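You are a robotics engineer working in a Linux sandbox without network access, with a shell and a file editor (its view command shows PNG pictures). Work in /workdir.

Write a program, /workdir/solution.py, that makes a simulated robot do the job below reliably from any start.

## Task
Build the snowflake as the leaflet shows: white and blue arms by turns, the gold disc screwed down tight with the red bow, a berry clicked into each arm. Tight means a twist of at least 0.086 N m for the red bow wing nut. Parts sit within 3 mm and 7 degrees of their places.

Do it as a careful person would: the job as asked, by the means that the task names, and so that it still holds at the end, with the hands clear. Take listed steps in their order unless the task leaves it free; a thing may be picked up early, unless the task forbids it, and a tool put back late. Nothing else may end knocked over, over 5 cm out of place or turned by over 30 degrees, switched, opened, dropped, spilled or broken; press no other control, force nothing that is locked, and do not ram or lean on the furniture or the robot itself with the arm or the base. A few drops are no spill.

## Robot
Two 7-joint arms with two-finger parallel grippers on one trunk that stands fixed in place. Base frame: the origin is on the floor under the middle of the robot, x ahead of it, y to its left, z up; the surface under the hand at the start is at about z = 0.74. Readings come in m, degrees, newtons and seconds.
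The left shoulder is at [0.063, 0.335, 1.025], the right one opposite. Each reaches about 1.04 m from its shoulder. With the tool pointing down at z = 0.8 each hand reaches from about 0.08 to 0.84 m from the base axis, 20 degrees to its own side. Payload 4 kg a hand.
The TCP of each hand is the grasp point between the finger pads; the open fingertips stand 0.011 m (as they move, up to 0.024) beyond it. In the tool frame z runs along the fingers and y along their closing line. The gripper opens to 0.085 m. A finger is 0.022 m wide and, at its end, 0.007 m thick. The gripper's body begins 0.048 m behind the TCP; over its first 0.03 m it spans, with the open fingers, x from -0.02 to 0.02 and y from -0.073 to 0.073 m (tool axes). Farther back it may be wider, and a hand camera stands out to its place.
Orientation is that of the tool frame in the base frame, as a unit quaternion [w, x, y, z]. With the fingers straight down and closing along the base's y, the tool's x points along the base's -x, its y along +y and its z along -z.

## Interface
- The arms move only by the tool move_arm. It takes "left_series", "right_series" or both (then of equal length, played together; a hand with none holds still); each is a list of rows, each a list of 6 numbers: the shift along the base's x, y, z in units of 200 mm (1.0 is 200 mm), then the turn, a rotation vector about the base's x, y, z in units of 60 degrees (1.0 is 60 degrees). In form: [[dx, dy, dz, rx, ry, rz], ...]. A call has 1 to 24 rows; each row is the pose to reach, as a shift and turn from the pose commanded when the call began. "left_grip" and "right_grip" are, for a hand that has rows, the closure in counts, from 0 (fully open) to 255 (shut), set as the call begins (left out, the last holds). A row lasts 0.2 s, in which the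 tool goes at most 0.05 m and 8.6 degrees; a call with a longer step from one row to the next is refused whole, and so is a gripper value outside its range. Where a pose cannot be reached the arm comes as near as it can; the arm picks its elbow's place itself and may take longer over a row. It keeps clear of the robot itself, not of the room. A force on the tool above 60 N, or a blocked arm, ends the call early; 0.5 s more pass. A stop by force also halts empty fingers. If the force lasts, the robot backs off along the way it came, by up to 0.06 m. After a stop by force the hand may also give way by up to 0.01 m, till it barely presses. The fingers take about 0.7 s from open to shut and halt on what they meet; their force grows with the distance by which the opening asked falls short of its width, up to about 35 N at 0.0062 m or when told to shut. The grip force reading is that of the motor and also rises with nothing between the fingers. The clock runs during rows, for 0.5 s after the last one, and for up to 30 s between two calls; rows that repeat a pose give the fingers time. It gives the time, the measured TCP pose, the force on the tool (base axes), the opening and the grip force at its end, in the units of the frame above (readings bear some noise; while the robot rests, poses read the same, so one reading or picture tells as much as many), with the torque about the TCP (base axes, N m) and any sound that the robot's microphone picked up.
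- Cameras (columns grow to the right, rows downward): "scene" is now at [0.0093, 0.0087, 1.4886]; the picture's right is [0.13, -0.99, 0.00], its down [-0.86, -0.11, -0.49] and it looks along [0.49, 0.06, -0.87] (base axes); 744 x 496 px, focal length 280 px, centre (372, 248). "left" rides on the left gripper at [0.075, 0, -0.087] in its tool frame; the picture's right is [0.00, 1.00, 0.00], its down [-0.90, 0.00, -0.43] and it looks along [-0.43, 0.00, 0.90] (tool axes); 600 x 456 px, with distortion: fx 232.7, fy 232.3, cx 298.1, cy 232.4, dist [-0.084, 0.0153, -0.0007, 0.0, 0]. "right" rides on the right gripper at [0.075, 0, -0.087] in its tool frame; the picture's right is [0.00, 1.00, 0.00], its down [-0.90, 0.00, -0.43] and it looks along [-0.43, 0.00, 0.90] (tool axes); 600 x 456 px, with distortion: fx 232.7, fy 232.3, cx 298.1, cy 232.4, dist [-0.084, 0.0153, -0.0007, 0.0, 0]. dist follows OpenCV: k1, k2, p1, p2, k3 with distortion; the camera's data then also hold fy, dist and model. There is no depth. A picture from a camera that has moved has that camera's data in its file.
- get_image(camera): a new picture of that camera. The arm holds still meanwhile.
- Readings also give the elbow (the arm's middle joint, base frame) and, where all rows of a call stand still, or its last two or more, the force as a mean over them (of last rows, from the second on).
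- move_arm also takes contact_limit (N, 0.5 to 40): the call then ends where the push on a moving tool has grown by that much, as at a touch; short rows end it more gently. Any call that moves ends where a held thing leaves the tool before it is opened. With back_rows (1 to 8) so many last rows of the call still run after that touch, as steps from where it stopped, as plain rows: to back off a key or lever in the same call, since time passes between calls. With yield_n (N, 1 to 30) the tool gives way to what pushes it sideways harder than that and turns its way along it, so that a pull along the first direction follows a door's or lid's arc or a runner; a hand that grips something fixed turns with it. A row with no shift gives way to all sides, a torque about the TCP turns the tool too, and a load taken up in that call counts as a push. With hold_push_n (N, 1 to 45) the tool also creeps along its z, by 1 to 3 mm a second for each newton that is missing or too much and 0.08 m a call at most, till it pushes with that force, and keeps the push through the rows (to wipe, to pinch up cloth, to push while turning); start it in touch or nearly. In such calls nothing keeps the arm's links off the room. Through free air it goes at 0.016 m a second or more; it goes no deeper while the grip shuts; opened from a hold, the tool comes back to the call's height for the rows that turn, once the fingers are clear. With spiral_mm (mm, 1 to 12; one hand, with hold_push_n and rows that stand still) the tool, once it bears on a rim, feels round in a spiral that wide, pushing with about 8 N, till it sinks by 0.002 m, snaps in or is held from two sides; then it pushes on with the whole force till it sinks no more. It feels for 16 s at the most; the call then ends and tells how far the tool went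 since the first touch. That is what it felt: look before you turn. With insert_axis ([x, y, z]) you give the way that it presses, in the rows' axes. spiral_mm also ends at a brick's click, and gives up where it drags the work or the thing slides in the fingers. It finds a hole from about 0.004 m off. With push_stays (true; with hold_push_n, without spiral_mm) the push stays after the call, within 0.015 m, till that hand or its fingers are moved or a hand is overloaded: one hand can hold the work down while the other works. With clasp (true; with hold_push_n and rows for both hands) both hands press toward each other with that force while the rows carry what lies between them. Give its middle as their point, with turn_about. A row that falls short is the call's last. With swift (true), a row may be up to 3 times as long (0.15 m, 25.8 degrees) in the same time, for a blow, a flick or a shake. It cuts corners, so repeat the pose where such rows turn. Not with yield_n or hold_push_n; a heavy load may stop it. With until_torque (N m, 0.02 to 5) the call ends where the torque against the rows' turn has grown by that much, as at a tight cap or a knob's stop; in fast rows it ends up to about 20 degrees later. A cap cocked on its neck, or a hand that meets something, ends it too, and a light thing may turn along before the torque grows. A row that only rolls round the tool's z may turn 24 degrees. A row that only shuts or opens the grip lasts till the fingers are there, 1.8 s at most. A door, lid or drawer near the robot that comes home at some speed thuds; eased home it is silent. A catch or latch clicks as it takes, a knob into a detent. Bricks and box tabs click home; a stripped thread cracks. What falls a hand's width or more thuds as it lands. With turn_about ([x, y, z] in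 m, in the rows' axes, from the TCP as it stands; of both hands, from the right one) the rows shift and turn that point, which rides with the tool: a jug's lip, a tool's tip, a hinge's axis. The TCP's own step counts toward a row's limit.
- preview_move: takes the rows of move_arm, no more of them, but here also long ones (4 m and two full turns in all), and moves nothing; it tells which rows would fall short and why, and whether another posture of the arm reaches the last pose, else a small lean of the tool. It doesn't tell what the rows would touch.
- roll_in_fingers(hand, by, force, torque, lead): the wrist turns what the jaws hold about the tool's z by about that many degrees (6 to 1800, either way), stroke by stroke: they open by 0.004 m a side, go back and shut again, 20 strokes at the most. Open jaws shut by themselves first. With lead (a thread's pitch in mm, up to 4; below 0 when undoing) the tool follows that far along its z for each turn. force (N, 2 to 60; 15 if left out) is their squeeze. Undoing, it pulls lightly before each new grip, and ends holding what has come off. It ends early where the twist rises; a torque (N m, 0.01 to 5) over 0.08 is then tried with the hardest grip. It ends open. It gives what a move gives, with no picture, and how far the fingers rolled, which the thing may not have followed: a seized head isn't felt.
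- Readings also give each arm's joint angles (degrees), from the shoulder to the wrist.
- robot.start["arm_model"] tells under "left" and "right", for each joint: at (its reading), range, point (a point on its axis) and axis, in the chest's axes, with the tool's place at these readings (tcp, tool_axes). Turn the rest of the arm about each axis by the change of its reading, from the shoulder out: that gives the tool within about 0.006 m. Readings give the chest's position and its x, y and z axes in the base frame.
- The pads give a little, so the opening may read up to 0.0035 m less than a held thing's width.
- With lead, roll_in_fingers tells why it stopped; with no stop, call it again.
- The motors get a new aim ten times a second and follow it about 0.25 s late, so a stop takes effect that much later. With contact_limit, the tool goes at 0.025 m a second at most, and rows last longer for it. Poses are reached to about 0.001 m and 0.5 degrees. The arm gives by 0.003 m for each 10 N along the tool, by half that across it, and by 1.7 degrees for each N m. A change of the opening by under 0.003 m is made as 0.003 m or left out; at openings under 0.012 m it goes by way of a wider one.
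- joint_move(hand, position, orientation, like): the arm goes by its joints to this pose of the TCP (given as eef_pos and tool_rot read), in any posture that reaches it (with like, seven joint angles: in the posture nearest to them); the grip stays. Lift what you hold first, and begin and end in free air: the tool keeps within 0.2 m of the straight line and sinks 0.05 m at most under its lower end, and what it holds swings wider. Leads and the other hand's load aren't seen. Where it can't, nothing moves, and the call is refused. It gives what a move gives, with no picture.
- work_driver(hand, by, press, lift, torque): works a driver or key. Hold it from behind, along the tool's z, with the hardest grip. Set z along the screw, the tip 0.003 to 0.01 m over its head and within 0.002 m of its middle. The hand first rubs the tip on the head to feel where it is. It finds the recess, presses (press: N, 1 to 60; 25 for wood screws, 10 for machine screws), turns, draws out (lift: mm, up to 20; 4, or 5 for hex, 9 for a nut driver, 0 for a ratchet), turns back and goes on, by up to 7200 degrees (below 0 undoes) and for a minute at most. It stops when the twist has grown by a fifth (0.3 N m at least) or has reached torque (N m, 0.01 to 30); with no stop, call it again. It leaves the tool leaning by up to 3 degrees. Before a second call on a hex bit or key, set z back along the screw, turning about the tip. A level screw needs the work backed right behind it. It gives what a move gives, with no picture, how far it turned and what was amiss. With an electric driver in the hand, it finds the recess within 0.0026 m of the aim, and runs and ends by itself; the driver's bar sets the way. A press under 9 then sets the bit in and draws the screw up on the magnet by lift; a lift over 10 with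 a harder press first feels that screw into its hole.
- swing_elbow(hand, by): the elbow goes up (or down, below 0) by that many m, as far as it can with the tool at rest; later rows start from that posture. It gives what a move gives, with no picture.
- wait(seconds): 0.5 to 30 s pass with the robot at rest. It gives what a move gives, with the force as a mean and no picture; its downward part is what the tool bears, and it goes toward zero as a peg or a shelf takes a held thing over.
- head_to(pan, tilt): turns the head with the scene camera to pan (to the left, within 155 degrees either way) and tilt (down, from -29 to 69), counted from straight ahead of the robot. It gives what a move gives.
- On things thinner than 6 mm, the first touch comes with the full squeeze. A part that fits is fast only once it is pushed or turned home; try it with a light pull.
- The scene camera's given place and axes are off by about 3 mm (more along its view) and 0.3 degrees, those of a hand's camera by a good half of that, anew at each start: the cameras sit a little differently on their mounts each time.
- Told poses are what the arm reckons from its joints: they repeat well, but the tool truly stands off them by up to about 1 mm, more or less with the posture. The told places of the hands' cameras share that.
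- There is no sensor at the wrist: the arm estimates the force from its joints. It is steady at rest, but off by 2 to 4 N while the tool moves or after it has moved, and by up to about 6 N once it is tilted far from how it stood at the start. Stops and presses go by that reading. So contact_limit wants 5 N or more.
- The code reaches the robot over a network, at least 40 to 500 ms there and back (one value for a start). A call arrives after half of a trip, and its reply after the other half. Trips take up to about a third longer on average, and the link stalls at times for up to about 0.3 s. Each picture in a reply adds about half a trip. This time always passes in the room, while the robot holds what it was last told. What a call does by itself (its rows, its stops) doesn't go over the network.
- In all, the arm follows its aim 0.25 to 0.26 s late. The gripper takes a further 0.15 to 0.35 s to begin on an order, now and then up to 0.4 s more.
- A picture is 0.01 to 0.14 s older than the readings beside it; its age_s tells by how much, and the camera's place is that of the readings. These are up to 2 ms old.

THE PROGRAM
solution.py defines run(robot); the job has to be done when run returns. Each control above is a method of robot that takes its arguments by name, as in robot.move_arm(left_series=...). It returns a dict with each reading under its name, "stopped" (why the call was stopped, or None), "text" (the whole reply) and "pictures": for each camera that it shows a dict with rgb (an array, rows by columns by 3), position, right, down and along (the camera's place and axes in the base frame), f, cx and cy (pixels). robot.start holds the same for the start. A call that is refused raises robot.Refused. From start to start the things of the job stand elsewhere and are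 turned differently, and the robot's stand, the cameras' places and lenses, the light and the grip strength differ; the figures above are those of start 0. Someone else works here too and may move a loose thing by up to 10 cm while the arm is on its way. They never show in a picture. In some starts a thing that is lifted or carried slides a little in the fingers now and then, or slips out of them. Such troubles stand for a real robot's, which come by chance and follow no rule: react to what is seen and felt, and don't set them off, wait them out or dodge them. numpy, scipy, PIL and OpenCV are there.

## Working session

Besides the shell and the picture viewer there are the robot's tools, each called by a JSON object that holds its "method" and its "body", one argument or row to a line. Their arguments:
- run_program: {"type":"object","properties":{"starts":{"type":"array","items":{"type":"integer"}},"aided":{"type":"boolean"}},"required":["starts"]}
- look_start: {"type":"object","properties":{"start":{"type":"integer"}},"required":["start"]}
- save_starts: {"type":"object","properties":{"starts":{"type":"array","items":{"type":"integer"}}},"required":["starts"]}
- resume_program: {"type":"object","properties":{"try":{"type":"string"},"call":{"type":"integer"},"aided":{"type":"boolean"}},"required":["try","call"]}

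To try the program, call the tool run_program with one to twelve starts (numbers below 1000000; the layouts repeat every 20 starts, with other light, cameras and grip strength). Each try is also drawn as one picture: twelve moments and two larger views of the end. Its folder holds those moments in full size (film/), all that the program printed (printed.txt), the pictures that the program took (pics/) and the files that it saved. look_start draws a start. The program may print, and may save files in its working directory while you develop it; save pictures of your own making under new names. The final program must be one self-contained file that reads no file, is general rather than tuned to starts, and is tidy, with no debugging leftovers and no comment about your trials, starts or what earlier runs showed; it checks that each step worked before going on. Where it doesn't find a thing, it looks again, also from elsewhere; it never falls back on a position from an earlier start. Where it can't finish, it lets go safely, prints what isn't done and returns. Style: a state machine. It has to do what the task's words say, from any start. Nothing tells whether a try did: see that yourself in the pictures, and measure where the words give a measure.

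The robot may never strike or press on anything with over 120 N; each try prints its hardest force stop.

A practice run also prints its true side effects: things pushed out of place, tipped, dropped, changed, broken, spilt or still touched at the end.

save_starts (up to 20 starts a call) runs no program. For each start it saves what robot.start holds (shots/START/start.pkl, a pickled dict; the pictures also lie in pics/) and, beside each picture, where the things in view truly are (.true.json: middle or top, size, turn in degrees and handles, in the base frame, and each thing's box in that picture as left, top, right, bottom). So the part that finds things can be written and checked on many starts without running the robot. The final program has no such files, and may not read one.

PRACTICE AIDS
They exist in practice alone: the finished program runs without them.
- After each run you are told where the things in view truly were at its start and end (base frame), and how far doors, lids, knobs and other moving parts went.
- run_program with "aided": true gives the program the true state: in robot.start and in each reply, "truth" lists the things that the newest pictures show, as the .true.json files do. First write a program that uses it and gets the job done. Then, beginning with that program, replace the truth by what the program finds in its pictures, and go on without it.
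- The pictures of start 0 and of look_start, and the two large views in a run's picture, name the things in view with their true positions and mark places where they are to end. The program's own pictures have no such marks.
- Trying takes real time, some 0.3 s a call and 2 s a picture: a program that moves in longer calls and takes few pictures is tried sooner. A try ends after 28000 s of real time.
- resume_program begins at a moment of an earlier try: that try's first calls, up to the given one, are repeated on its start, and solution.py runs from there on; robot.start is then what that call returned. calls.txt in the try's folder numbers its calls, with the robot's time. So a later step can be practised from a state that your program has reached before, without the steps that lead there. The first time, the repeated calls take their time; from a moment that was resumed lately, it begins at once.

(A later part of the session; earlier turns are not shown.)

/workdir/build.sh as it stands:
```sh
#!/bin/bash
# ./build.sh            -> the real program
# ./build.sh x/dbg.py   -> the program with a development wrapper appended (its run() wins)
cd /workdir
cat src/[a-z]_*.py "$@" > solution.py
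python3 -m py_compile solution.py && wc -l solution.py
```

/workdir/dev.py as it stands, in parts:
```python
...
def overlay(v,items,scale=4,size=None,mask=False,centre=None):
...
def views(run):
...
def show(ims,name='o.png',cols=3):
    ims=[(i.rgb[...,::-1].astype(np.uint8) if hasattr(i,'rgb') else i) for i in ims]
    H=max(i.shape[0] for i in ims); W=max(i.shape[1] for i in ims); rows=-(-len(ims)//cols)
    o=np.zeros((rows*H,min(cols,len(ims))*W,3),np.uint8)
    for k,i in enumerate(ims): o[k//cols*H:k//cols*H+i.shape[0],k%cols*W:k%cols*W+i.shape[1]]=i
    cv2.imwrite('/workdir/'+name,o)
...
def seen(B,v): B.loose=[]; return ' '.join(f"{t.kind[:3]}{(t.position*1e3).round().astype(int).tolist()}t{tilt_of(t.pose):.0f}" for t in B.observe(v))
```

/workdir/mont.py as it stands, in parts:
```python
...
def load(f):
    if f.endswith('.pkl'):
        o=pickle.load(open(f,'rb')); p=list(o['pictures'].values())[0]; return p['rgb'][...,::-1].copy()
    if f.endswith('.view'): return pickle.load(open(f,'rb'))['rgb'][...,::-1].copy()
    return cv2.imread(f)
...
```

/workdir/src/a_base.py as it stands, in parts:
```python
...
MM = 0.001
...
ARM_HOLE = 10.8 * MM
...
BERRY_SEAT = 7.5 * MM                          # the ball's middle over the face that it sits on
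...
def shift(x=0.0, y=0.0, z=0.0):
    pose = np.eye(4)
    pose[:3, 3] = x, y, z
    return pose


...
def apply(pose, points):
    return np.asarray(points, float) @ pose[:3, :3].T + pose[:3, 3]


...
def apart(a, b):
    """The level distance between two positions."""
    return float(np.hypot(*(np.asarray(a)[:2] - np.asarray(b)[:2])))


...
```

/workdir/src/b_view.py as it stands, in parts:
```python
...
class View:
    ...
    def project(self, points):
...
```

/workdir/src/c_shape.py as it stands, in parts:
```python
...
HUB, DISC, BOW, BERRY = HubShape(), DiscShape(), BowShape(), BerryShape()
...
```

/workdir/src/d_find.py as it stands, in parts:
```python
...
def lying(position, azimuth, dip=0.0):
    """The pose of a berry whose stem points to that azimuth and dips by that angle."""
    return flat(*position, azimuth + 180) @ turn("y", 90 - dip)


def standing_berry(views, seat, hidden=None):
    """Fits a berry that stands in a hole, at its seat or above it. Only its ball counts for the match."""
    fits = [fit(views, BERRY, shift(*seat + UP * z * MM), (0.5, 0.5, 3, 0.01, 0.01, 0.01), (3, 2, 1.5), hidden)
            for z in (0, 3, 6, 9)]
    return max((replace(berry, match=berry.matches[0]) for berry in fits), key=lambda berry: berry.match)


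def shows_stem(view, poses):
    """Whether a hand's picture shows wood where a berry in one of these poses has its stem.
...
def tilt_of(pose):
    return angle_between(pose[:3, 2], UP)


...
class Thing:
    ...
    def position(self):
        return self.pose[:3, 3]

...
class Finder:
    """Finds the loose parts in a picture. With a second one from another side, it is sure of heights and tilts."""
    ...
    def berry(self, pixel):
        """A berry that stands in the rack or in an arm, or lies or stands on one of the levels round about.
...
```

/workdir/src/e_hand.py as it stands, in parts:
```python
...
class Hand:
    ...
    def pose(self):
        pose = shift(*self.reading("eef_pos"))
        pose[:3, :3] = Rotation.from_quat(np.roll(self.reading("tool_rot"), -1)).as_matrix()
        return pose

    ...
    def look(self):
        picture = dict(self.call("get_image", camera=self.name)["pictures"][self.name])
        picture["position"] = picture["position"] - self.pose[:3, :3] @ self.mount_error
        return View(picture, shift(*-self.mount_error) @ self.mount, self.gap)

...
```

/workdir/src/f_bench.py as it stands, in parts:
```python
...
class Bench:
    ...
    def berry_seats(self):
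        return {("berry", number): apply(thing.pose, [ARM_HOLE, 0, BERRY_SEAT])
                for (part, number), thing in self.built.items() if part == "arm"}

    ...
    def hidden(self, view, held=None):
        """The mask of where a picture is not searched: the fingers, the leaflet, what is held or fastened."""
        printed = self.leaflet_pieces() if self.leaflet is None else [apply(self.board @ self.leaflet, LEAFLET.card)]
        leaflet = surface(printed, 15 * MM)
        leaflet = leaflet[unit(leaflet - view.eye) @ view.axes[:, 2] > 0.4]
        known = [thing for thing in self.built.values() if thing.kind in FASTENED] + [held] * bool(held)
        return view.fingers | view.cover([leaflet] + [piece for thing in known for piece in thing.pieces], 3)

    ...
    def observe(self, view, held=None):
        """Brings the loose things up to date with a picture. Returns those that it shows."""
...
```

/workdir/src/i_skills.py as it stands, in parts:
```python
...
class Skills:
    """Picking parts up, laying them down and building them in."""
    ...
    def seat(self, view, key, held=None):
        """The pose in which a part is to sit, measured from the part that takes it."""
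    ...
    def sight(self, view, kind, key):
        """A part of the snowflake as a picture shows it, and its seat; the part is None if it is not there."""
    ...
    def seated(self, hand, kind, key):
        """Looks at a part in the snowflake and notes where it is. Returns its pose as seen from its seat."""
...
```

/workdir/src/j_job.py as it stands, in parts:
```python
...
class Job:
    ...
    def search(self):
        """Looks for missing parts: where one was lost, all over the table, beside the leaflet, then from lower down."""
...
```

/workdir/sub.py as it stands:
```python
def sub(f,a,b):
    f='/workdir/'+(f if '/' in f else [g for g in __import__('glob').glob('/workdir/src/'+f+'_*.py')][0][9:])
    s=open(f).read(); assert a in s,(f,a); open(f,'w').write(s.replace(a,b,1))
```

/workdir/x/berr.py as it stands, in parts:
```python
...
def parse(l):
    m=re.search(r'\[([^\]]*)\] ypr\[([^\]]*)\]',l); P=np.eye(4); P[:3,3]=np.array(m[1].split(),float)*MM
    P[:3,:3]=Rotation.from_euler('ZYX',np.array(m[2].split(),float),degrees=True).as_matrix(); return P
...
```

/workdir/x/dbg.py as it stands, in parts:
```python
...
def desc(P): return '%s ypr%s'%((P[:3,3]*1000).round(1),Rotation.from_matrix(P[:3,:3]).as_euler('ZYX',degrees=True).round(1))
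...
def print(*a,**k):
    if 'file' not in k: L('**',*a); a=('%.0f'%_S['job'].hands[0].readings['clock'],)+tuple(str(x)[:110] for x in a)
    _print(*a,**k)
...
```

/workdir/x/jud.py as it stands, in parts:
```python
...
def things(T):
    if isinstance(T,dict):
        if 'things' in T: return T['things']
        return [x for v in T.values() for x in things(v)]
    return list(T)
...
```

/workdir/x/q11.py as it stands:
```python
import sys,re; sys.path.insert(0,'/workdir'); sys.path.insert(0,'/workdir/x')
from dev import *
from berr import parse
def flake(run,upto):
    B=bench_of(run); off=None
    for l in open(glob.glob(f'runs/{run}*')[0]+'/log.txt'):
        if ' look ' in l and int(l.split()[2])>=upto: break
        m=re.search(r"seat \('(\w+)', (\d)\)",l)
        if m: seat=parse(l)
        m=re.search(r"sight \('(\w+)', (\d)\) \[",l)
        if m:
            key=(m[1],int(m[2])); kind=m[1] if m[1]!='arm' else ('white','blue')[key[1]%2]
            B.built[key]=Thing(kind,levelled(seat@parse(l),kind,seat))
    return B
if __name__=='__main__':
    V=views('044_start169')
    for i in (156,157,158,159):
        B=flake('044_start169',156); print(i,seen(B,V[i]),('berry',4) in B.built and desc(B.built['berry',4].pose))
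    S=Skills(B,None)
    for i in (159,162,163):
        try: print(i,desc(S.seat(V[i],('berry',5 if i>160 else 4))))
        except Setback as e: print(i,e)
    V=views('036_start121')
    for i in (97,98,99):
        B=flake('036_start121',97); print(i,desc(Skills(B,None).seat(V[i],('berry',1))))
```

```bash
cd /workdir && cat > x/q12.py <<'EOF'
import sys,re; sys.path.insert(0,'/workdir'); sys.path.insert(0,'/workdir/x')
from q11 import *
from jud import things
from multiprocessing import Pool
def one(d):
    run=d.split('/')[-1]; L=open(d+'/log.txt').read().split('\n'); out=[]; V=None
    try: TS={v:t for n,v,t in pickle.load(open(d+'/truths.pkl','rb'))}
    except Exception: TS=None
    idx=[]
    for n,l in enumerate(L):
        if ' look ' in l: i=int(l.split()[2])
        if ' push ' in l and ' 22 N False' in l: idx.append(i+1)
        if re.search(r'saw .*ber\[\d+, -?\d+, 7(7[3-9]|8\d)\]',l) and not re.search(r'ber\[\d+, -?\d+, 77[01]\]t0',l): idx.append(i)
    for i in sorted(set(idx)):
        V=V or views(run); B=flake(run,i); before=set(B.built); B.loose=[]; f=[t for t in B.observe(V[i]) if t.kind=='berry' and apart(t.position,B.hub[:3,3])<.11 and t.position[2]>.772]
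        new=[round((B.built[k].pose[2,3]-.7745)*1e3,1) for k in B.built if k not in before]
        tr=TS and [(round((x['centre'][2]-.7688)*1e3),x['tilt']) for x in things(TS[i]) if 'berry' in x['name'] and x['centre'][2]>.7705 and apart(x['centre'],B.hub[:3,3])<.11]
        out.append((run,i,new,[(t.position*1e3).round().tolist()+[round(tilt_of(t.pose))] for t in f],tr))
    return out
if __name__=='__main__':
    ds=[d for p in sys.argv[1:] for d in sorted(glob.glob(f'/workdir/runs/{p}_*')) if '044_start169' not in d]
    with Pool() as p: R=[x for r in p.map(one,ds,1) for x in r]
    print(len(R),'adopted only:',sum(1 for r in R if r[2] and not r[3]))
    for r in R:
        if not r[2] or r[3] or (r[4] and any(t[1]>12 for t in r[4])): print(*r)
EOF
./py x/q12.py 033 036 039 042 044 | cut -c1-170
```

```text
170 adopted only: 142
033_start106 171 [] [] None
033_start107 192 [] [] None
033_start108 131 [] [] None
033_start92 201 [] [] None
036_start125 138 [] [] [(2, 2)]
036_start130 115 [] [] []
036_start137 128 [] [] []
039_start140 132 [] [[342.0, -64.0, 786.0, 0]] [(12, 0)]
039_start140 191 [] [] [(2, 1)]
039_start144 155 [] [] [(5, 0)]
039_start145 125 [] [] []
039_start146 131 [] [] []
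039_start146 165 [] [] []
039_start149 127 [] [] []
039_start150 126 [] [] [(2, 0)]
039_start151 121 [] [[565.0, -96.0, 775.0, 73]] [(4, 65)]
039_start151 122 [] [[566.0, -94.0, 775.0, 73]] [(4, 65)]
039_start151 156 [] [] []
042_start153 103 [] [] [(2, 1)]
042_start156 130 [] [] [(2, 1)]
042_start156 165 [] [] [(2, 1)]
044_start165 172 [] [] []
044_start167 181 [] [] [(2, 1)]
044_start167 185 [] [] [(2, 1)]
044_start171 173 [] [] [(2, 1)]
044_start172 221 [] [] [(4, 0)]
044_start175 176 [] [] [(4, 0)]
044_start176 116 [] [] [(4, 0)]
```

```bash
cd /workdir && python3 - <<'EOF'
s=open('/workdir/x/q11.py').read()
s=s.replace("        if m: seat=parse(l)\n","""        if m: seat=parse(l)
        if m and m[1]=='berry':
            a=B.built['arm',int(m[2])]; a.pose=shift(*(seat[:3,3]-apply(a.pose,[ARM_HOLE,0,BERRY_SEAT]))*[1,1,0])@a.pose
""")
open('/workdir/x/q11.py','w').write(s)
EOF
./py x/q12.py 033 036 039 042 044 | cut -c1-170
```

```text
170 adopted only: 163
039_start140 134 [] [] [(12, 0)]
039_start140 137 [] [] [(12, 0)]
039_start140 138 [] [] [(12, 0)]
039_start151 121 [] [[565.0, -96.0, 775.0, 73]] [(4, 65)]
039_start151 122 [] [[566.0, -94.0, 775.0, 73]] [(4, 65)]
044_start167 181 [] [] [(2, 1)]
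044_start167 185 [] [] [(2, 1)]
```

```bash
cd /workdir && cat > x/q13.py <<'EOF'
import sys,re; sys.path.insert(0,'/workdir'); sys.path.insert(0,'/workdir/x')
from q11 import *
from jud import things
ims=[]
for run,idx,p in (('039_start140',(132,134,137,138),[.342,-.064,.786]),('044_start167',(181,185),[.521,-.119,.776])):
    V=views(run); TS={v:t for n,v,t in pickle.load(open(f'runs/{run}/truths.pkl','rb'))}
    for i in idx:
        B=flake(run,i); v=V[i]; px=v.project(np.array([p]))[0]; before=list(B.built)
        b=min((x for x in things(TS[i]) if 'berry' in x['name']),key=lambda x:apart(x['centre'],p))
        seat=min(B.berry_seats().values(),key=lambda s:apart(s,p))
        f=Finder(B,[v],[B.hidden(v)]).berry(px); s=standing_berry([v],seat)
        print(run,i,b['centre'],'seat',seat*1e3,'found',desc(f.pose),round(f.match,2),'standing',s.pose[:3,3]*1e3,round(s.match,2),seen(B,v),[k for k in B.built if k not in before])
        ims.append(overlay(v,[(BERRY,f.pose)],3,90,centre=px))
show(ims,cols=6)
EOF
./py x/q13.py | cut -c1-260
```

```text
039_start140 132 [0.341, -0.067, 0.781] seat [337.6 -66.4 774.5] found [337.3 -65.4 781.2] rv[-0. -0.  0.] 1.0 standing [337.3 -65.4 781.3] 1.0  [('berry', 4)]
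039_start140 134 [0.341, -0.067, 0.781] seat [337.1 -65.7 774.5] found [337.1 -65.7 777. ] rv[-0. -0.  0.] 0.12 standing [337.1 -65.7 777. ] 0.12 ber[489, -43, 757]t90 []
039_start140 137 [0.341, -0.067, 0.781] seat [337.  -65.9 774.5] found [337.1 -65.9 779.1] rv[ 0.  0. -0.] 0.15 standing [337.1 -65.9 779.1] 0.15 ber[489, -44, 757]t90 []
039_start140 138 [0.341, -0.067, 0.781] seat [337.  -65.9 774.5] found [337.  -65.9 778. ] rv[ 0. -0. -0.] 0.1 standing [337.  -65.9 778. ] 0.1 ber[489, -43, 757]t90 []
044_start167 181 [0.521, -0.119, 0.771] seat [ 518.2 -120.2  774.5] found [ 518.2 -120.2  777.7] rv[-0. -0. -0.] 0.1 standing [ 518.2 -120.2  777.7] 0.1  []
044_start167 185 [0.521, -0.119, 0.771] seat [ 518.2 -120.2  774.5] found [ 518.5 -119.7  768.9] rv[-0. -0. -0.] 0.62 standing [ 518.5 -119.7  768.9] 0.62 ber[518, -120, 769]t0 []
```

View /workdir/o.png

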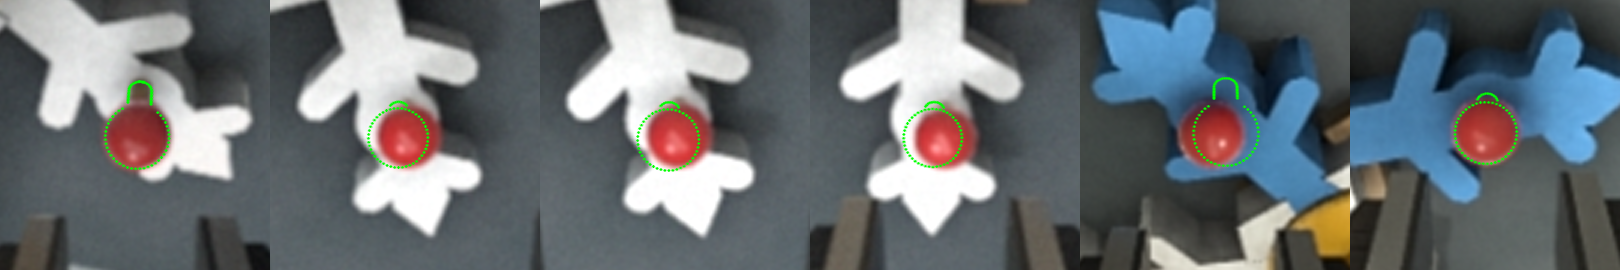

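```bash
cd /workdir && cat > x/p15.py <<'EOF'
import sys; sys.path.insert(0,'/workdir')
from sub import sub
sub('d', '''        One at an arm's hole stands in it, unless its stem is to be seen. The match is that of its ball.
''', '''        At an arm's hole it counts as lying only if its stem is to be seen. The match is that of its ball.
''')
sub('d', '''                fits = [option for option in fits if any(shows_stem(each, [option[1].pose]) for each in self.views)]
''', '''                fits = [(score, berry) for score, berry in fits
                        if tilt_of(berry.pose) < 30 or any(shows_stem(each, [berry.pose]) for each in self.views)]
''')
sub('i', '''        if snapped:
            home = self.seated(hand, "berry", key)[2, 3] < 2.5 * MM
            self.bench.built[key].fast = home
        else:
            self.bench.observe(hand.look())
''', '''        home = self.seated(hand, "berry", key)[2, 3] < 2.5 * MM
        self.bench.built[key].fast = snapped and home
''')
EOF
python3 x/p15.py && ./build.sh x/dbg.py && awk 'length>120{print FILENAME": "FNR": "length}' src/*.py; ./py x/q13.py | cut -c1-230; cat > x/q14.py <<'EOF'
import sys,re; sys.path.insert(0,'/workdir'); sys.path.insert(0,'/workdir/x')
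from q11 import *
from jud import things
from multiprocessing import Pool
def one(d):
    run=d.split('/')[-1]; L=open(d+'/log.txt').read().split('\n'); out=[]; V=views(run)
    try: TS={v:t for n,v,t in pickle.load(open(d+'/truths.pkl','rb'))}
    except Exception: TS=None
    for n,l in enumerate(L):
        if ' look ' in l: i=int(l.split()[2])
        m=re.search(r"seat \('berry', (\d)\)",l)
        if m: key=('berry',int(m[1]))
        if ' push ' in l and ' N ' in l and key and (' 22 N' in l or ' 30 N' in l):
            B=flake(run,i+1); pose,seat=Skills(B,None).sight(V[i+1],'berry',key)
            b=TS and min((x for x in things(TS[i+1]) if 'berry' in x['name']),key=lambda x:apart(x['centre'],seat[:3,3]),default=None)
            out.append((run,i+1,'True' in l,None if pose is None else round((pose-seat)[2,3]*1e3,1),b and (round((b['centre'][2]-.7688)*1e3),b['tilt'])))
    return out
key=None
if __name__=='__main__':
    ds=[d for p in sys.argv[1:] for d in sorted(glob.glob(f'/workdir/runs/{p}_*')) if '044_start169' not in d]
    with Pool() as p: R=[x for r in p.map(one,ds,1) for x in r]
    print(len(R),sum(r[2] for r in R))
    for r in R:
        if r[3] is None or (r[4] and (abs(r[3]-r[4][0])>2.5 or r[4][1]>8)) or (r[2] and r[3]>2.2): print(*r)
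EOF
sed -i 's/out=\[\]; V=views(run)/out=[]; V=views(run); key=None/' x/q14.py; ./py x/q14.py 033 036 039 042 044 | cut -c1-170
```

```text
2365 solution.py
039_start140 132 [0.341, -0.067, 0.781] seat [337.6 -66.4 774.5] found [337.3 -65.4 781.2] rv[-0. -0.  0.] 1.0 standing [337.3 -65.4 781.3] 1.0  [('berry', 4)]
039_start140 134 [0.341, -0.067, 0.781] seat [337.1 -65.7 774.5] found [342.2 -64.7 785.9] rv[-0. -0.  0.] 1.0 standing [337.1 -65.7 777. ] 0.12 ber[489, -43, 757]t90 ber[342, -65, 786]t0 []
039_start140 137 [0.341, -0.067, 0.781] seat [337.  -65.9 774.5] found [342.  -65.  785.9] rv[-0. -0.  0.] 0.96 standing [337.1 -65.9 779.1] 0.15 ber[489, -44, 757]t90 ber[342, -65, 786]t0 []
039_start140 138 [0.341, -0.067, 0.781] seat [337.  -65.9 774.5] found [341.6 -64.6 785.9] rv[-0. -0.  0.] 1.0 standing [337.  -65.9 778. ] 0.1 ber[489, -43, 757]t90 ber[342, -65, 786]t0 []
044_start167 181 [0.521, -0.119, 0.771] seat [ 518.2 -120.2  774.5] found [ 523.2 -111.3  768.1] rv[-0. -0.  0.] 0.62 standing [ 518.2 -120.2  777.7] 0.1 ber[523, -111, 768]t0 []
044_start167 185 [0.521, -0.119, 0.771] seat [ 518.2 -120.2  774.5] found [ 518.8 -119.7  768.1] rv[ 0.  0. -0.] 0.88 standing [ 518.5 -119.7  768.9] 0.62 ber[519, -120, 768]t0 []
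510 345
036_start125 190 False None (4, 0)
039_start140 132 False None (12, 0)
039_start151 121 False None (4, 65)
042_start156 148 False None (4, 0)
```

```bash
cd /workdir && cat > x/q15.py <<'EOF'
import sys,re; sys.path.insert(0,'/workdir'); sys.path.insert(0,'/workdir/x')
from q11 import *
ims=[]
for run,i in (('036_start125',190),('042_start156',148)):
    V=views(run); v=V[i]; B=flake(run,i); key=min(B.berry_seats(),key=lambda k:apart(B.berry_seats()[k],v.tool[:3,3])); S=Skills(B,None)
    seat=S.seat(v,key); s=standing_berry([v],seat[:3,3]); print(desc(seat),desc(s.pose),s.match,s.seen,shows_stem(v,[lying(s.pose[:3,3],a,d) for a in range(0,360,10) for d in (0,17)]),seen(B,v),key in B.built)
    ims+=[overlay(v,[(BERRY,s.pose)],4,70),overlay(v,[],4,70,centre=v.project(s.pose[:3,3][None])[0])]
show(ims,cols=4)
EOF
./py x/q15.py
```

```text
[334.7 -20.8 774.6] rv[0. 0. 0.] [334.9 -20.5 778.8] rv[0. 0. 0.] 0.925 1.0 True  True
[ 335.8 -167.8  775. ] rv[0. 0. 0.] [ 335.7 -167.7  779.5] rv[0. 0. 0.] 0.8292682926829268 1.0 True  True
```

View /workdir/o.png

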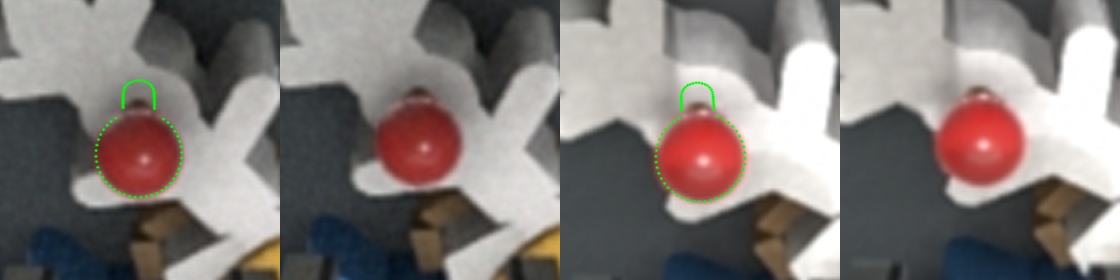

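{"method": "run_program", "body": {
  "starts": [169,177,178,179,180,181,182,183,184,185,186,187],
  "aided": true
}}

```text
start 169: the program ran to its end; ended at 1031 s after 797 calls; force stops 0; side effects: none; picture: runs/045_start169/film.png
truly, at the start (base frame, m): white snowflake arm middle [0.316, 0.39, 0.753], turned -169.0 degrees; blue snowflake arm middle [0.359, 0.235, 0.758], turned -90.0 degrees; white snowflake arm middle [0.359, 0.165, 0.758], turned -90.0 degrees; blue snowflake arm middle [0.341, -0.15, 0.758], turned 128.0 degrees; white snowflake arm middle [0.36, -0.235, 0.758], turned -90.0 degrees; blue snowflake arm middle [0.448, -0.36, 0.758], turned 68.0 degrees; gold cover disc middle [0.468, -0.191, 0.756], turned 119.0 degrees; red berry peg middle [0.262, 0.116, 0.757], turned 45.0 degrees; red berry peg middle [0.478, 0.295, 0.765], turned -90.0 degrees; red berry peg middle [0.478, 0.265, 0.765], turned -90.0 degrees; red berry peg middle [0.48, -0.054, 0.757], turned -100.0 degrees; red berry peg middle [0.518, 0.243, 0.757], turned 9.0 degrees; red berry peg middle [0.435, 0.241, 0.757], turned 64.0 degrees; red bow wing nut middle [0.278, -0.31, 0.756], turned -66.0 degrees; snowflake leaflet middle [0.663, 0.032, 0.873], turned -90.0 degrees; snowflake hub middle [0.378, 0.0, 0.769], turned -90.0 degrees
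truly, at the end (base frame, m): white snowflake arm middle [0.342, 0.063, 0.758], turned 30.0 degrees; blue snowflake arm middle [0.306, 0.001, 0.758], turned 90.0 degrees; white snowflake arm middle [0.45, 0.0, 0.758], turned -90.0 degrees; blue snowflake arm middle [0.415, 0.062, 0.758], turned -31.0 degrees; white snowflake arm middle [0.341, -0.062, 0.758], turned 150.0 degrees; blue snowflake arm middle [0.414, -0.062, 0.758], turned -150.0 degrees; gold cover disc middle [0.378, 0.001, 0.774], turned 125.0 degrees; red berry peg middle [0.298, 0.001, 0.77], turned -144.0 degrees; red berry peg middle [0.419, 0.07, 0.769], turned -91.0 degrees; red berry peg middle [0.458, 0.0, 0.769], turned -91.0 degrees; red berry peg middle [0.338, 0.07, 0.769], turned -35.0 degrees; red berry peg middle [0.337, -0.069, 0.769], turned -169.0 degrees; red berry peg middle [0.419, -0.07, 0.769], turned 74.0 degrees; red bow wing nut middle [0.378, 0.0, 0.788], turned -88.0 degrees
1029 The snowflake is built.
cpu 124

start 177: the program ran to its end; ended at 1045 s after 813 calls; force stops 0; side effects: none; picture: runs/045_start177/film.png
truly, at the start (base frame, m): white snowflake arm middle [0.418, 0.383, 0.755], turned -34.0 degrees; blue snowflake arm middle [0.409, 0.235, 0.758], turned -90.0 degrees; white snowflake arm middle [0.409, 0.165, 0.758], turned -90.0 degrees; blue snowflake arm middle [0.428, -0.134, 0.758], turned -121.0 degrees; white snowflake arm middle [0.41, -0.235, 0.758], turned -90.0 degrees; blue snowflake arm middle [0.44, -0.347, 0.758], turned 83.0 degrees; gold cover disc middle [0.53, -0.19, 0.756], turned -90.0 degrees; red berry peg middle [0.519, 0.395, 0.746], turned 135.0 degrees; red berry peg middle [0.528, 0.295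, 0.765], turned -90.0 degrees; red berry peg middle [0.596, 0.281, 0.746], turned 71.0 degrees; red berry peg middle [0.528, 0.235, 0.765], turned -90.0 degrees; red berry peg middle [0.612, 0.227, 0.746], turned -62.0 degrees; red berry peg middle [0.48, 0.222, 0.757], turned -112.0 degrees; red bow wing nut middle [0.567, -0.282, 0.756], turned 177.0 degrees; snowflake leaflet middle [0.741, -0.037, 0.873], turned -84.0 degrees; snowflake hub middle [0.428, 0.0, 0.769], turned -90.0 degrees
truly, at the end (base frame, m): white snowflake arm middle [0.389, -0.061, 0.758], turned 147.0 degrees; blue snowflake arm middle [0.465, 0.061, 0.758], turned -31.0 degrees; white snowflake arm middle [0.392, 0.062, 0.758], turned 30.0 degrees; blue snowflake arm middle [0.355, 0.002, 0.758], turned 88.0 degrees; white snowflake arm middle [0.5, -0.001, 0.758], turned -90.0 degrees; blue snowflake arm middle [0.461, -0.064, 0.758], turned -152.0 degrees; gold cover disc middle [0.428, -0.001, 0.774], turned -92.0 degrees; red berry peg middle [0.388, 0.07, 0.769], turned -167.0 degrees; red berry peg middle [0.508, -0.001, 0.769], turned -89.0 degrees; red berry peg middle [0.466, -0.071, 0.77], turned -91.0 degrees; red berry peg middle [0.47, 0.069, 0.769], turned -89.0 degrees; red berry peg middle [0.385, -0.068, 0.769], turned -75.0 degrees; red berry peg middle [0.347, 0.002, 0.77], turned -55.0 degrees; red bow wing nut middle [0.428, 0.0, 0.788], turned -46.0 degrees
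1044 The snowflake is built.
cpu 125

start 178: the program ran to its end; ended at 1086 s after 783 calls; force stops 0; side effects: none; picture: runs/045_start178/film.png
truly, at the start (base frame, m): white snowflake arm middle [0.488, 0.32, 0.756], turned -55.0 degrees; blue snowflake arm middle [0.459, 0.185, 0.758], turned -90.0 degrees; white snowflake arm middle [0.46, 0.115, 0.758], turned -90.0 degrees; blue snowflake arm middle [0.448, -0.205, 0.758], turned -67.0 degrees; white snowflake arm middle [0.459, -0.285, 0.758], turned -90.0 degrees; blue snowflake arm middle [0.399, -0.386, 0.758], turned 159.0 degrees; gold cover disc middle [0.58, -0.24, 0.756], turned -90.0 degrees; red berry peg middle [0.611, 0.343, 0.746], turned -141.0 degrees; red berry peg middle [0.578, 0.245, 0.765], turned -90.0 degrees; red berry peg middle [0.666, 0.205, 0.746], turned -83.0 degrees; red berry peg middle [0.536, 0.176, 0.757], turned 115.0 degrees; red berry peg middle [0.578, 0.155, 0.765], turned -90.0 degrees; red berry peg middle [0.631, 0.173, 0.757], turned -87.0 degrees; red bow wing nut middle [0.594, -0.424, 0.752], turned 120.0 degrees; snowflake hub middle [0.478, -0.05, 0.769], turned -90.0 degrees; snowflake work board middle [0.488, -0.05, 0.751], turned -90.0 degrees
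truly, at the end (base frame, m): white snowflake arm middle [0.443, -0.112, 0.758], turned 149.0 degrees; blue snowflake arm middle [0.514, -0.113, 0.758], turned -151.0 degrees; white snowflake arm middle [0.444, 0.012, 0.758], turned 30.0 degrees; blue snowflake arm middle [0.408, -0.05, 0.758], turned 91.0 degrees; white snowflake arm middle [0.551, -0.051, 0.758], turned -90.0 degrees; blue snowflake arm middle [0.516, 0.011, 0.758], turned -31.0 degrees; gold cover disc middle [0.479, -0.051, 0.774], turned -90.0 degrees; red berry peg middle [0.44, 0.019, 0.769], turned 127.0 degrees; red berry peg middle [0.559, -0.051, 0.769], turned -92.0 degrees; red berry peg middle [0.399, -0.05, 0.769], turned -172.0 degrees; red berry peg middle [0.439, -0.119, 0.77], turned 175.0 degrees; red berry peg middle [0.52, 0.018, 0.769], turned -90.0 degrees; red berry peg middle [0.518, -0.121, 0.77], turned 62.0 degrees; red bow wing nut middle [0.479, -0.05, 0.788], turned 129.0 degrees
1084 The snowflake is built.
cpu 120

start 179: the program ran to its end; ended at 1485 s after 929 calls; force stops 0; side effects: none; picture: runs/045_start179/film.png
truly, at the start (base frame, m): white snowflake arm middle [0.363, 0.28, 0.758], turned -13.0 degrees; blue snowflake arm middle [0.409, 0.185, 0.758], turned -90.0 degrees; white snowflake arm middle [0.41, 0.115, 0.758], turned -90.0 degrees; blue snowflake arm middle [0.403, -0.172, 0.758], turned 14.0 degrees; white snowflake arm middle [0.409, -0.285, 0.758], turned -90.0 degrees; blue snowflake arm middle [0.437, -0.424, 0.755], turned 56.0 degrees; gold cover disc middle [0.529, -0.257, 0.756], turned -105.0 degrees; red berry peg middle [0.44, 0.356, 0.748], turned -86.0 degrees; red berry peg middle [0.573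, 0.219, 0.757], turned -160.0 degrees; red berry peg middle [0.502, 0.241, 0.757], turned 30.0 degrees; red berry peg middle [0.612, 0.184, 0.746], turned -175.0 degrees; red berry peg middle [0.571, -0.107, 0.757], turned -137.0 degrees; red berry peg middle [0.575, 0.188, 0.757], turned -68.0 degrees; red bow wing nut middle [0.489, -0.339, 0.756], turned -42.0 degrees; snowflake hub middle [0.428, -0.05, 0.769], turned -90.0 degrees; snowflake work board middle [0.438, -0.05, 0.751], turned -90.0 degrees
truly, at the end (base frame, m): white snowflake arm middle [0.393, -0.112, 0.758], turned 151.0 degrees; blue snowflake arm middle [0.356, -0.05, 0.758], turned 91.0 degrees; white snowflake arm middle [0.392, 0.013, 0.758], turned 30.0 degrees; blue snowflake arm middle [0.463, 0.014, 0.758], turned -28.0 degrees; white snowflake arm middle [0.501, -0.049, 0.758], turned -91.0 degrees; blue snowflake arm middle [0.464, -0.111, 0.758], turned -150.0 degrees; gold cover disc middle [0.429, -0.05, 0.774], turned -104.0 degrees; red berry peg middle [0.389, -0.119, 0.769], turned -102.0 degrees; red berry peg middle [0.347, -0.05, 0.769], turned -13.0 degrees; red berry peg middle [0.467, 0.021, 0.769], turned -91.0 degrees; red berry peg middle [0.468, -0.119, 0.77], turned 25.0 degrees; red berry peg middle [0.388, 0.021, 0.77], turned 14.0 degrees; red bow wing nut middle [0.428, -0.049, 0.788], turned -173.0 degrees
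1483 The snowflake is built.
cpu 156

start 180: the program ran to its end; ended at 1266 s after 926 calls; force stops 0; side effects: none; picture: runs/045_start180/film.png
truly, at the start (base frame, m): white snowflake arm middle [0.359, 0.387, 0.749], turned 97.0 degrees; blue snowflake arm middle [0.359, 0.235, 0.758], turned -90.0 degrees; white snowflake arm middle [0.359, 0.165, 0.758], turned -90.0 degrees; blue snowflake arm middle [0.346, -0.116, 0.758], turned -147.0 degrees; white snowflake arm middle [0.36, -0.235, 0.758], turned -90.0 degrees; blue snowflake arm middle [0.318, -0.332, 0.758], turned -173.0 degrees; gold cover disc middle [0.48, -0.19, 0.756], turned -90.0 degrees; red berry peg middle [0.463, 0.376, 0.746], turned 86.0 degrees; red berry peg middle [0.502, 0.276, 0.757], turned 70.0 degrees; red berry peg middle [0.58, 0.321, 0.746], turned -148.0 degrees; red berry peg middle [0.476, -0.054, 0.757], turned -78.0 degrees; red berry peg middle [0.416, -0.078, 0.757], turned 156.0 degrees; red berry peg middle [0.478, 0.175, 0.765], turned -90.0 degrees; red bow wing nut middle [0.501, -0.264, 0.756], turned 73.0 degrees; snowflake hub middle [0.378, 0.0, 0.769], turned -90.0 degrees; snowflake work board middle [0.388, 0.0, 0.751], turned -90.0 degrees
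truly, at the end (base frame, m): white snowflake arm middle [0.451, -0.001, 0.758], turned -91.0 degrees; blue snowflake arm middle [0.306, 0.002, 0.758], turned 89.0 degrees; white snowflake arm middle [0.341, -0.061, 0.758], turned 150.0 degrees; blue snowflake arm middle [0.413, 0.063, 0.758], turned -29.0 degrees; white snowflake arm middle [0.343, 0.063, 0.758], turned 29.0 degrees; blue snowflake arm middle [0.414, -0.064, 0.758], turned -150.0 degrees; gold cover disc middle [0.378, 0.0, 0.774], turned -90.0 degrees; red berry peg middle [0.337, -0.069, 0.77], turned 5.0 degrees; red berry peg middle [0.418, -0.071, 0.769], turned -136.0 degrees; red berry peg middle [0.298, 0.002, 0.769], turned 35.0 degrees; red berry peg middle [0.339, 0.071, 0.77], turned 145.0 degrees; red berry peg middle [0.417, 0.07, 0.769], turned -64.0 degrees; red berry peg middle [0.459, -0.001, 0.769], turned -91.0 degrees; red bow wing nut middle [0.378, 0.0, 0.788], turned 168.0 degrees
104 place: the left hand fell short: its pose was not reached
125 place: the left hand fell short: its pose was not reached
145 place: the left hand fell short: its pose was not reached
1265 The snowflake is built.
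cpu 141

start 181: the program ran to its end; ended at 1137 s after 902 calls; force stops 0; side effects: none; picture: runs/045_start181/film.png
truly, at the start (base frame, m): white snowflake arm middle [0.606, 0.245, 0.758], turned 49.0 degrees; blue snowflake arm middle [0.559, 0.135, 0.758], turned -90.0 degrees; white snowflake arm middle [0.559, 0.065, 0.758], turned -90.0 degrees; blue snowflake arm middle [0.522, -0.236, 0.758], turned -26.0 degrees; white snowflake arm middle [0.56, -0.335, 0.758], turned -90.0 degrees; blue snowflake arm middle [0.627, -0.472, 0.756], turned -142.0 degrees; gold cover disc middle [0.68, -0.29, 0.756], turned -90.0 degrees; red berry peg middle [0.645, 0.153, 0.757], turned 110.0 degrees; red berry peg middle [0.705, 0.204, 0.757], turned -63.0 degrees; red berry peg middle [0.751, 0.2, 0.746], turned -92.0 degrees; red berry peg middle [0.779, 0.141, 0.746], turned -4.0 degrees; red berry peg middle [0.678, 0.105, 0.765], turned -90.0 degrees; red berry peg middle [0.72, 0.113, 0.757], turned 162.0 degrees; red bow wing nut middle [0.646, -0.379, 0.756], turned 149.0 degrees; snowflake hub middle [0.578, -0.1, 0.769], turned -90.0 degrees; snowflake work board middle [0.588, -0.1, 0.751], turned -90.0 degrees
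truly, at the end (base frame, m): white snowflake arm middle [0.544, -0.036, 0.758], turned 28.0 degrees; blue snowflake arm middle [0.611, -0.163, 0.758], turned -153.0 degrees; white snowflake arm middle [0.539, -0.161, 0.758], turned 148.0 degrees; blue snowflake arm middle [0.505, -0.097, 0.758], turned 88.0 degrees; white snowflake arm middle [0.651, -0.101, 0.758], turned -91.0 degrees; blue snowflake arm middle [0.615, -0.039, 0.758], turned -31.0 degrees; gold cover disc middle [0.578, -0.1, 0.774], turned -92.0 degrees; red berry peg middle [0.54, -0.029, 0.769], turned -74.0 degrees; red berry peg middle [0.535, -0.169, 0.769], turned -25.0 degrees; red berry peg middle [0.615, -0.171, 0.769], turned -102.0 degrees; red berry peg middle [0.496, -0.097, 0.769], turned 165.0 degrees; red bow wing nut middle [0.578, -0.1, 0.788], turned 153.0 degrees
1135 The snowflake is built.
cpu 126

start 182: the program ran to its end; ended at 1228 s after 821 calls; force stops 0; side effects: none; picture: runs/045_start182/film.png
truly, at the start (base frame, m): white snowflake arm middle [0.502, 0.436, 0.754], turned 161.0 degrees; blue snowflake arm middle [0.51, 0.285, 0.758], turned -90.0 degrees; white snowflake arm middle [0.51, 0.215, 0.758], turned -90.0 degrees; blue snowflake arm middle [0.448, -0.117, 0.758], turned 84.0 degrees; white snowflake arm middle [0.509, -0.185, 0.758], turned -90.0 degrees; blue snowflake arm middle [0.562, -0.315, 0.757], turned -24.0 degrees; gold cover disc middle [0.63, -0.14, 0.756], turned -90.0 degrees; red berry peg middle [0.638, 0.451, 0.746], turned -133.0 degrees; red berry peg middle [0.717, 0.339, 0.746], turned -147.0 degrees; red berry peg middle [0.693, 0.298, 0.751], turned -10.0 degrees; red berry peg middle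 [0.58, 0.265, 0.757], turned -96.0 degrees; red berry peg middle [0.628, 0.255, 0.765], turned -90.0 degrees; red berry peg middle [0.737, 0.301, 0.746], turned -6.0 degrees; red bow wing nut middle [0.477, -0.324, 0.752], turned -68.0 degrees; snowflake hub middle [0.528, 0.05, 0.769], turned -90.0 degrees; snowflake work board middle [0.538, 0.05, 0.751], turned -90.0 degrees
truly, at the end (base frame, m): white snowflake arm middle [0.493, 0.112, 0.758], turned 30.0 degrees; blue snowflake arm middle [0.563, -0.012, 0.758], turned -151.0 degrees; white snowflake arm middle [0.6, 0.05, 0.758], turned -89.0 degrees; blue snowflake arm middle [0.564, 0.112, 0.758], turned -31.0 degrees; white snowflake arm middle [0.492, -0.012, 0.758], turned 150.0 degrees; blue snowflake arm middle [0.456, 0.051, 0.758], turned 89.0 degrees; gold cover disc middle [0.528, 0.049, 0.774], turned -88.0 degrees; red berry peg middle [0.609, 0.05, 0.769], turned 76.0 degrees; red berry peg middle [0.447, 0.051, 0.769], turned -154.0 degrees; red berry peg middle [0.567, -0.019, 0.769], turned -127.0 degrees; red berry peg middle [0.488, 0.12, 0.769], turned -97.0 degrees; red berry peg middle [0.568, 0.119, 0.769], turned -92.0 degrees; red berry peg middle [0.488, -0.02, 0.769], turned -146.0 degrees; red bow wing nut middle [0.528, 0.05, 0.788], turned -53.0 degrees
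1226 The snowflake is built.
cpu 106

start 183: the program ran to its end; ended at 1371 s after 822 calls; force stops 0; side effects: none; picture: runs/045_start183/film.png
truly, at the start (base frame, m): white snowflake arm middle [0.411, 0.297, 0.758], turned -10.0 degrees; blue snowflake arm middle [0.359, 0.185, 0.758], turned -90.0 degrees; white snowflake arm middle [0.36, 0.115, 0.758], turned -90.0 degrees; blue snowflake arm middle [0.311, -0.183, 0.758], turned 155.0 degrees; white snowflake arm middle [0.359, -0.285, 0.758], turned -90.0 degrees; blue snowflake arm middle [0.333, -0.372, 0.758], turned -123.0 degrees; gold cover disc middle [0.46, -0.249, 0.756], turned -173.0 degrees; red berry peg middle [0.288, 0.244, 0.757], turned -150.0 degrees; red berry peg middle [0.478, 0.245, 0.765], turned -90.0 degrees; red berry peg middle [0.559, 0.248, 0.746], turned -33.0 degrees; red berry peg middle [0.513, 0.199, 0.757], turned 38.0 degrees; red berry peg middle [0.478, 0.155, 0.765], turned -90.0 degrees; red berry peg middle [0.527, 0.162, 0.757], turned -37.0 degrees; red bow wing nut middle [0.442, -0.424, 0.752], turned -150.0 degrees; snowflake leaflet middle [0.696, -0.055, 0.873], turned -103.0 degrees; snowflake hub middle [0.378, -0.05, 0.769], turned -90.0 degrees
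truly, at the end (base frame, m): white snowflake arm middle [0.451, -0.052, 0.758], turned -91.0 degrees; blue snowflake arm middle [0.413, -0.114, 0.758], turned -151.0 degrees; white snowflake arm middle [0.344, 0.012, 0.758], turned 29.0 degrees; blue snowflake arm middle [0.416, 0.011, 0.758], turned -32.0 degrees; white snowflake arm middle [0.34, -0.112, 0.758], turned 147.0 degrees; blue snowflake arm middle [0.307, -0.05, 0.758], turned 90.0 degrees; gold cover disc middle [0.379, -0.051, 0.774], turned -176.0 degrees; red berry peg middle [0.298, -0.05, 0.77], turned 68.0 degrees; red berry peg middle [0.42, 0.018, 0.769], turned -88.0 degrees; red berry peg middle [0.417, -0.121, 0.769], turned -165.0 degrees; red berry peg middle [0.34, 0.019, 0.769], turned 95.0 degrees; red berry peg middle [0.46, -0.052, 0.769], turned -90.0 degrees; red berry peg middle [0.336, -0.119, 0.769], turned -165.0 degrees; red bow wing nut middle [0.379, -0.051, 0.788], turned -98.0 degrees
1368 The snowflake is built.
cpu 122

start 184: the program ran to its end; ended at 1105 s after 797 calls; force stops 0; side effects: none; picture: runs/045_start184/film.png
truly, at the start (base frame, m): white snowflake arm middle [0.396, 0.333, 0.753], turned 119.0 degrees; blue snowflake arm middle [0.359, 0.185, 0.758], turned -90.0 degrees; white snowflake arm middle [0.359, 0.115, 0.758], turned -90.0 degrees; blue snowflake arm middle [0.304, -0.162, 0.758], turned -10.0 degrees; white snowflake arm middle [0.36, -0.285, 0.758], turned -90.0 degrees; blue snowflake arm middle [0.425, -0.387, 0.758], turned -3.0 degrees; gold cover disc middle [0.48, -0.24, 0.756], turned -90.0 degrees; red berry peg middle [0.277, 0.181, 0.757], turned 151.0 degrees; red berry peg middle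 [0.478, 0.245, 0.765], turned -90.0 degrees; red berry peg middle [0.552, 0.244, 0.747], turned -172.0 degrees; red berry peg middle [0.478, 0.185, 0.765], turned -90.0 degrees; red berry peg middle [0.434, 0.2, 0.757], turned 65.0 degrees; red berry peg middle [0.478, 0.125, 0.765], turned -90.0 degrees; red bow wing nut middle [0.318, -0.407, 0.756], turned -75.0 degrees; snowflake hub middle [0.378, -0.05, 0.769], turned -90.0 degrees; snowflake leaflet middle [0.663, -0.013, 0.873], turned -93.0 degrees
truly, at the end (base frame, m): white snowflake arm middle [0.45, -0.05, 0.758], turned -90.0 degrees; blue snowflake arm middle [0.415, -0.113, 0.758], turned -151.0 degrees; white snowflake arm middle [0.343, 0.013, 0.758], turned 30.0 degrees; blue snowflake arm middle [0.307, -0.049, 0.758], turned 90.0 degrees; white snowflake arm middle [0.344, -0.113, 0.758], turned 151.0 degrees; blue snowflake arm middle [0.415, 0.013, 0.758], turned -31.0 degrees; gold cover disc middle [0.379, -0.05, 0.774], turned -89.0 degrees; red berry peg middle [0.298, -0.049, 0.769], turned 6.0 degrees; red berry peg middle [0.338, 0.02, 0.769], turned -90.0 degrees; red berry peg middle [0.419, -0.12, 0.769], turned 166.0 degrees; red berry peg middle [0.42, 0.02, 0.769], turned -90.0 degrees; red berry peg middle [0.34, -0.12, 0.769], turned -132.0 degrees; red berry peg middle [0.459, -0.05, 0.769], turned -89.0 degrees; red bow wing nut middle [0.379, -0.05, 0.788], turned -12.0 degrees
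1103 The snowflake is built.
cpu 104

start 185: the program ran to its end; ended at 1129 s after 782 calls; force stops 0; side effects: none; picture: runs/045_start185/film.png
truly, at the start (base frame, m): white snowflake arm middle [0.276, 0.385, 0.758], turned -80.0 degrees; blue snowflake arm middle [0.359, 0.285, 0.758], turned -90.0 degrees; white snowflake arm middle [0.359, 0.215, 0.758], turned -90.0 degrees; blue snowflake arm middle [0.31, -0.068, 0.758], turned -54.0 degrees; white snowflake arm middle [0.36, -0.185, 0.758], turned -90.0 degrees; blue snowflake arm middle [0.279, -0.306, 0.758], turned 39.0 degrees; gold cover disc middle [0.48, -0.14, 0.756], turned -90.0 degrees; red berry peg middle [0.353, 0.431, 0.748], turned 43.0 degrees; red berry peg middle [0.53, 0.304, 0.757], turned -75.0 degrees; red berry peg middle [0.56, 0.329, 0.746], turned -162.0 degrees; red berry peg middle [0.515, 0.262, 0.757], turned 43.0 degrees; red berry peg middle [0.478, 0.255, 0.765], turned -90.0 degrees; red berry peg middle [0.478, 0.225, 0.765], turned -90.0 degrees; red bow wing nut middle [0.389, -0.318, 0.753], turned -150.0 degrees; snowflake hub middle [0.378, 0.05, 0.769], turned -90.0 degrees; snowflake work board middle [0.388, 0.05, 0.751], turned -90.0 degrees
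truly, at the end (base frame, m): white snowflake arm middle [0.343, -0.012, 0.758], turned 151.0 degrees; blue snowflake arm middle [0.416, -0.012, 0.758], turned -149.0 degrees; white snowflake arm middle [0.343, 0.112, 0.758], turned 31.0 degrees; blue snowflake arm middle [0.416, 0.113, 0.758], turned -30.0 degrees; white snowflake arm middle [0.452, 0.051, 0.758], turned -90.0 degrees; blue snowflake arm middle [0.307, 0.051, 0.758], turned 89.0 degrees; gold cover disc middle [0.38, 0.051, 0.774], turned -92.0 degrees; red berry peg middle [0.421, -0.019, 0.769], turned -175.0 degrees; red berry peg middle [0.299, 0.051, 0.769], turned 125.0 degrees; red berry peg middle [0.339, 0.12, 0.77], turned -134.0 degrees; red berry peg middle [0.339, -0.019, 0.77], turned 8.0 degrees; red berry peg middle [0.46, 0.051, 0.769], turned -90.0 degrees; red berry peg middle [0.42, 0.12, 0.769], turned -89.0 degrees; red bow wing nut middle [0.379, 0.051, 0.788], turned 41.0 degrees
315 approach: there is no way to take the blue arm
1128 The snowflake is built.
cpu 108

start 186: the program ran to its end; ended at 1201 s after 832 calls; force stops 0; side effects: none; picture: runs/045_start186/film.png
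truly, at the start (base frame, m): white snowflake arm middle [0.492, 0.205, 0.758], turned 27.0 degrees; blue snowflake arm middle [0.459, 0.085, 0.758], turned -90.0 degrees; white snowflake arm middle [0.459, 0.015, 0.758], turned -90.0 degrees; blue snowflake arm middle [0.477, -0.283, 0.758], turned -84.0 degrees; white snowflake arm middle [0.46, -0.385, 0.758], turned -90.0 degrees; blue snowflake arm middle [0.364, -0.472, 0.758], turned 8.0 degrees; gold cover disc middle [0.58, -0.34, 0.756], turned -90.0 degrees; red berry peg middle [0.403, 0.196, 0.757], turned -158.0 degrees; red berry peg middle [0.666, 0.145, 0.746], turned 104.0 degrees; red berry peg middle [0.606, 0.139, 0.757], turned -139.0 degrees; red berry peg middle [0.578, 0.085, 0.765], turned -90.0 degrees; red berry peg middle [0.544, 0.085, 0.757], turned -176.0 degrees; red berry peg middle [0.481, -0.23, 0.757], turned -171.0 degrees; red bow wing nut middle [0.474, -0.46, 0.756], turned 129.0 degrees; snowflake hub middle [0.478, -0.15, 0.769], turned -90.0 degrees; snowflake work board middle [0.488, -0.15, 0.751], turned -90.0 degrees
truly, at the end (base frame, m): white snowflake arm middle [0.442, -0.087, 0.758], turned 30.0 degrees; blue snowflake arm middle [0.513, -0.214, 0.758], turned -151.0 degrees; white snowflake arm middle [0.441, -0.212, 0.758], turned 150.0 degrees; blue snowflake arm middle [0.516, -0.089, 0.758], turned -32.0 degrees; white snowflake arm middle [0.551, -0.153, 0.758], turned -93.0 degrees; blue snowflake arm middle [0.407, -0.148, 0.758], turned 88.0 degrees; gold cover disc middle [0.478, -0.151, 0.774], turned -93.0 degrees; red berry peg middle [0.398, -0.148, 0.769], turned 45.0 degrees; red berry peg middle [0.518, -0.221, 0.769], turned 165.0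 degrees; red berry peg middle [0.438, -0.08, 0.769], turned 25.0 degrees; red berry peg middle [0.559, -0.153, 0.769], turned -93.0 degrees; red berry peg middle [0.437, -0.219, 0.769], turned -5.0 degrees; red berry peg middle [0.52, -0.082, 0.769], turned -117.0 degrees; red bow wing nut middle [0.478, -0.15, 0.788], turned -15.0 degrees; snowflake hub middle [0.478, -0.15, 0.769], turned -91.0 degrees; snowflake work board middle [0.488, -0.15, 0.751], turned -90.0 degrees
1199 The snowflake is built.
cpu 105

start 187: the program ran to its end; ended at 1239 s after 790 calls; force stops 0; side effects: none; picture: runs/045_start187/film.png
truly, at the start (base frame, m): white snowflake arm middle [0.53, 0.337, 0.754], turned -170.0 degrees; blue snowflake arm middle [0.493, 0.197, 0.758], turned 115.0 degrees; white snowflake arm middle [0.46, 0.115, 0.758], turned -90.0 degrees; blue snowflake arm middle [0.475, -0.184, 0.758], turned 105.0 degrees; white snowflake arm middle [0.459, -0.285, 0.758], turned -90.0 degrees; blue snowflake arm middle [0.51, -0.388, 0.758], turned 8.0 degrees; gold cover disc middle [0.58, -0.24, 0.756], turned -90.0 degrees; red berry peg middle [0.389, 0.149, 0.757], turned 171.0 degrees; red berry peg middle [0.649, 0.252, 0.746], turned 152.0 degrees; red berry peg middle [0.619, 0.223, 0.757], turned 151.0 degrees; red berry peg middle [0.669, 0.182, 0.746], turned -60.0 degrees; red berry peg middle [0.62, 0.175, 0.757], turned -90.0 degrees; red berry peg middle [0.578, 0.125, 0.765], turned -90.0 degrees; red bow wing nut middle [0.395, -0.362, 0.756], turned -5.0 degrees; snowflake hub middle [0.478, -0.05, 0.769], turned -90.0 degrees; snowflake work board middle [0.488, -0.05, 0.751], turned -90.0 degrees
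truly, at the end (base frame, m): white snowflake arm middle [0.44, 0.013, 0.758], turned 30.0 degrees; blue snowflake arm middle [0.513, 0.011, 0.758], turned -30.0 degrees; white snowflake arm middle [0.55, -0.051, 0.758], turned -91.0 degrees; blue snowflake arm middle [0.405, -0.05, 0.758], turned 90.0 degrees; white snowflake arm middle [0.441, -0.113, 0.758], turned 150.0 degrees; blue snowflake arm middle [0.513, -0.113, 0.758], turned -150.0 degrees; gold cover disc middle [0.478, -0.051, 0.774], turned -91.0 degrees; red berry peg middle [0.396, -0.05, 0.77], turned -164.0 degrees; red berry peg middle [0.517, -0.12, 0.769], turned -85.0 degrees; red berry peg middle [0.437, -0.12, 0.77], turned 76.0 degrees; red berry peg middle [0.436, 0.02, 0.769], turned -65.0 degrees; red berry peg middle [0.518, 0.019, 0.769], turned -54.0 degrees; red berry peg middle [0.558, -0.051, 0.769], turned -90.0 degrees; red bow wing nut middle [0.477, -0.05, 0.788], turned -3.0 degrees
224 pick: the right hand fell short: stopped in row 1 (right hand): the held thing left the tool; the commanded po
339 pick: the gold disc is not between the fingers
1237 The snowflake is built.
cpu 112
```

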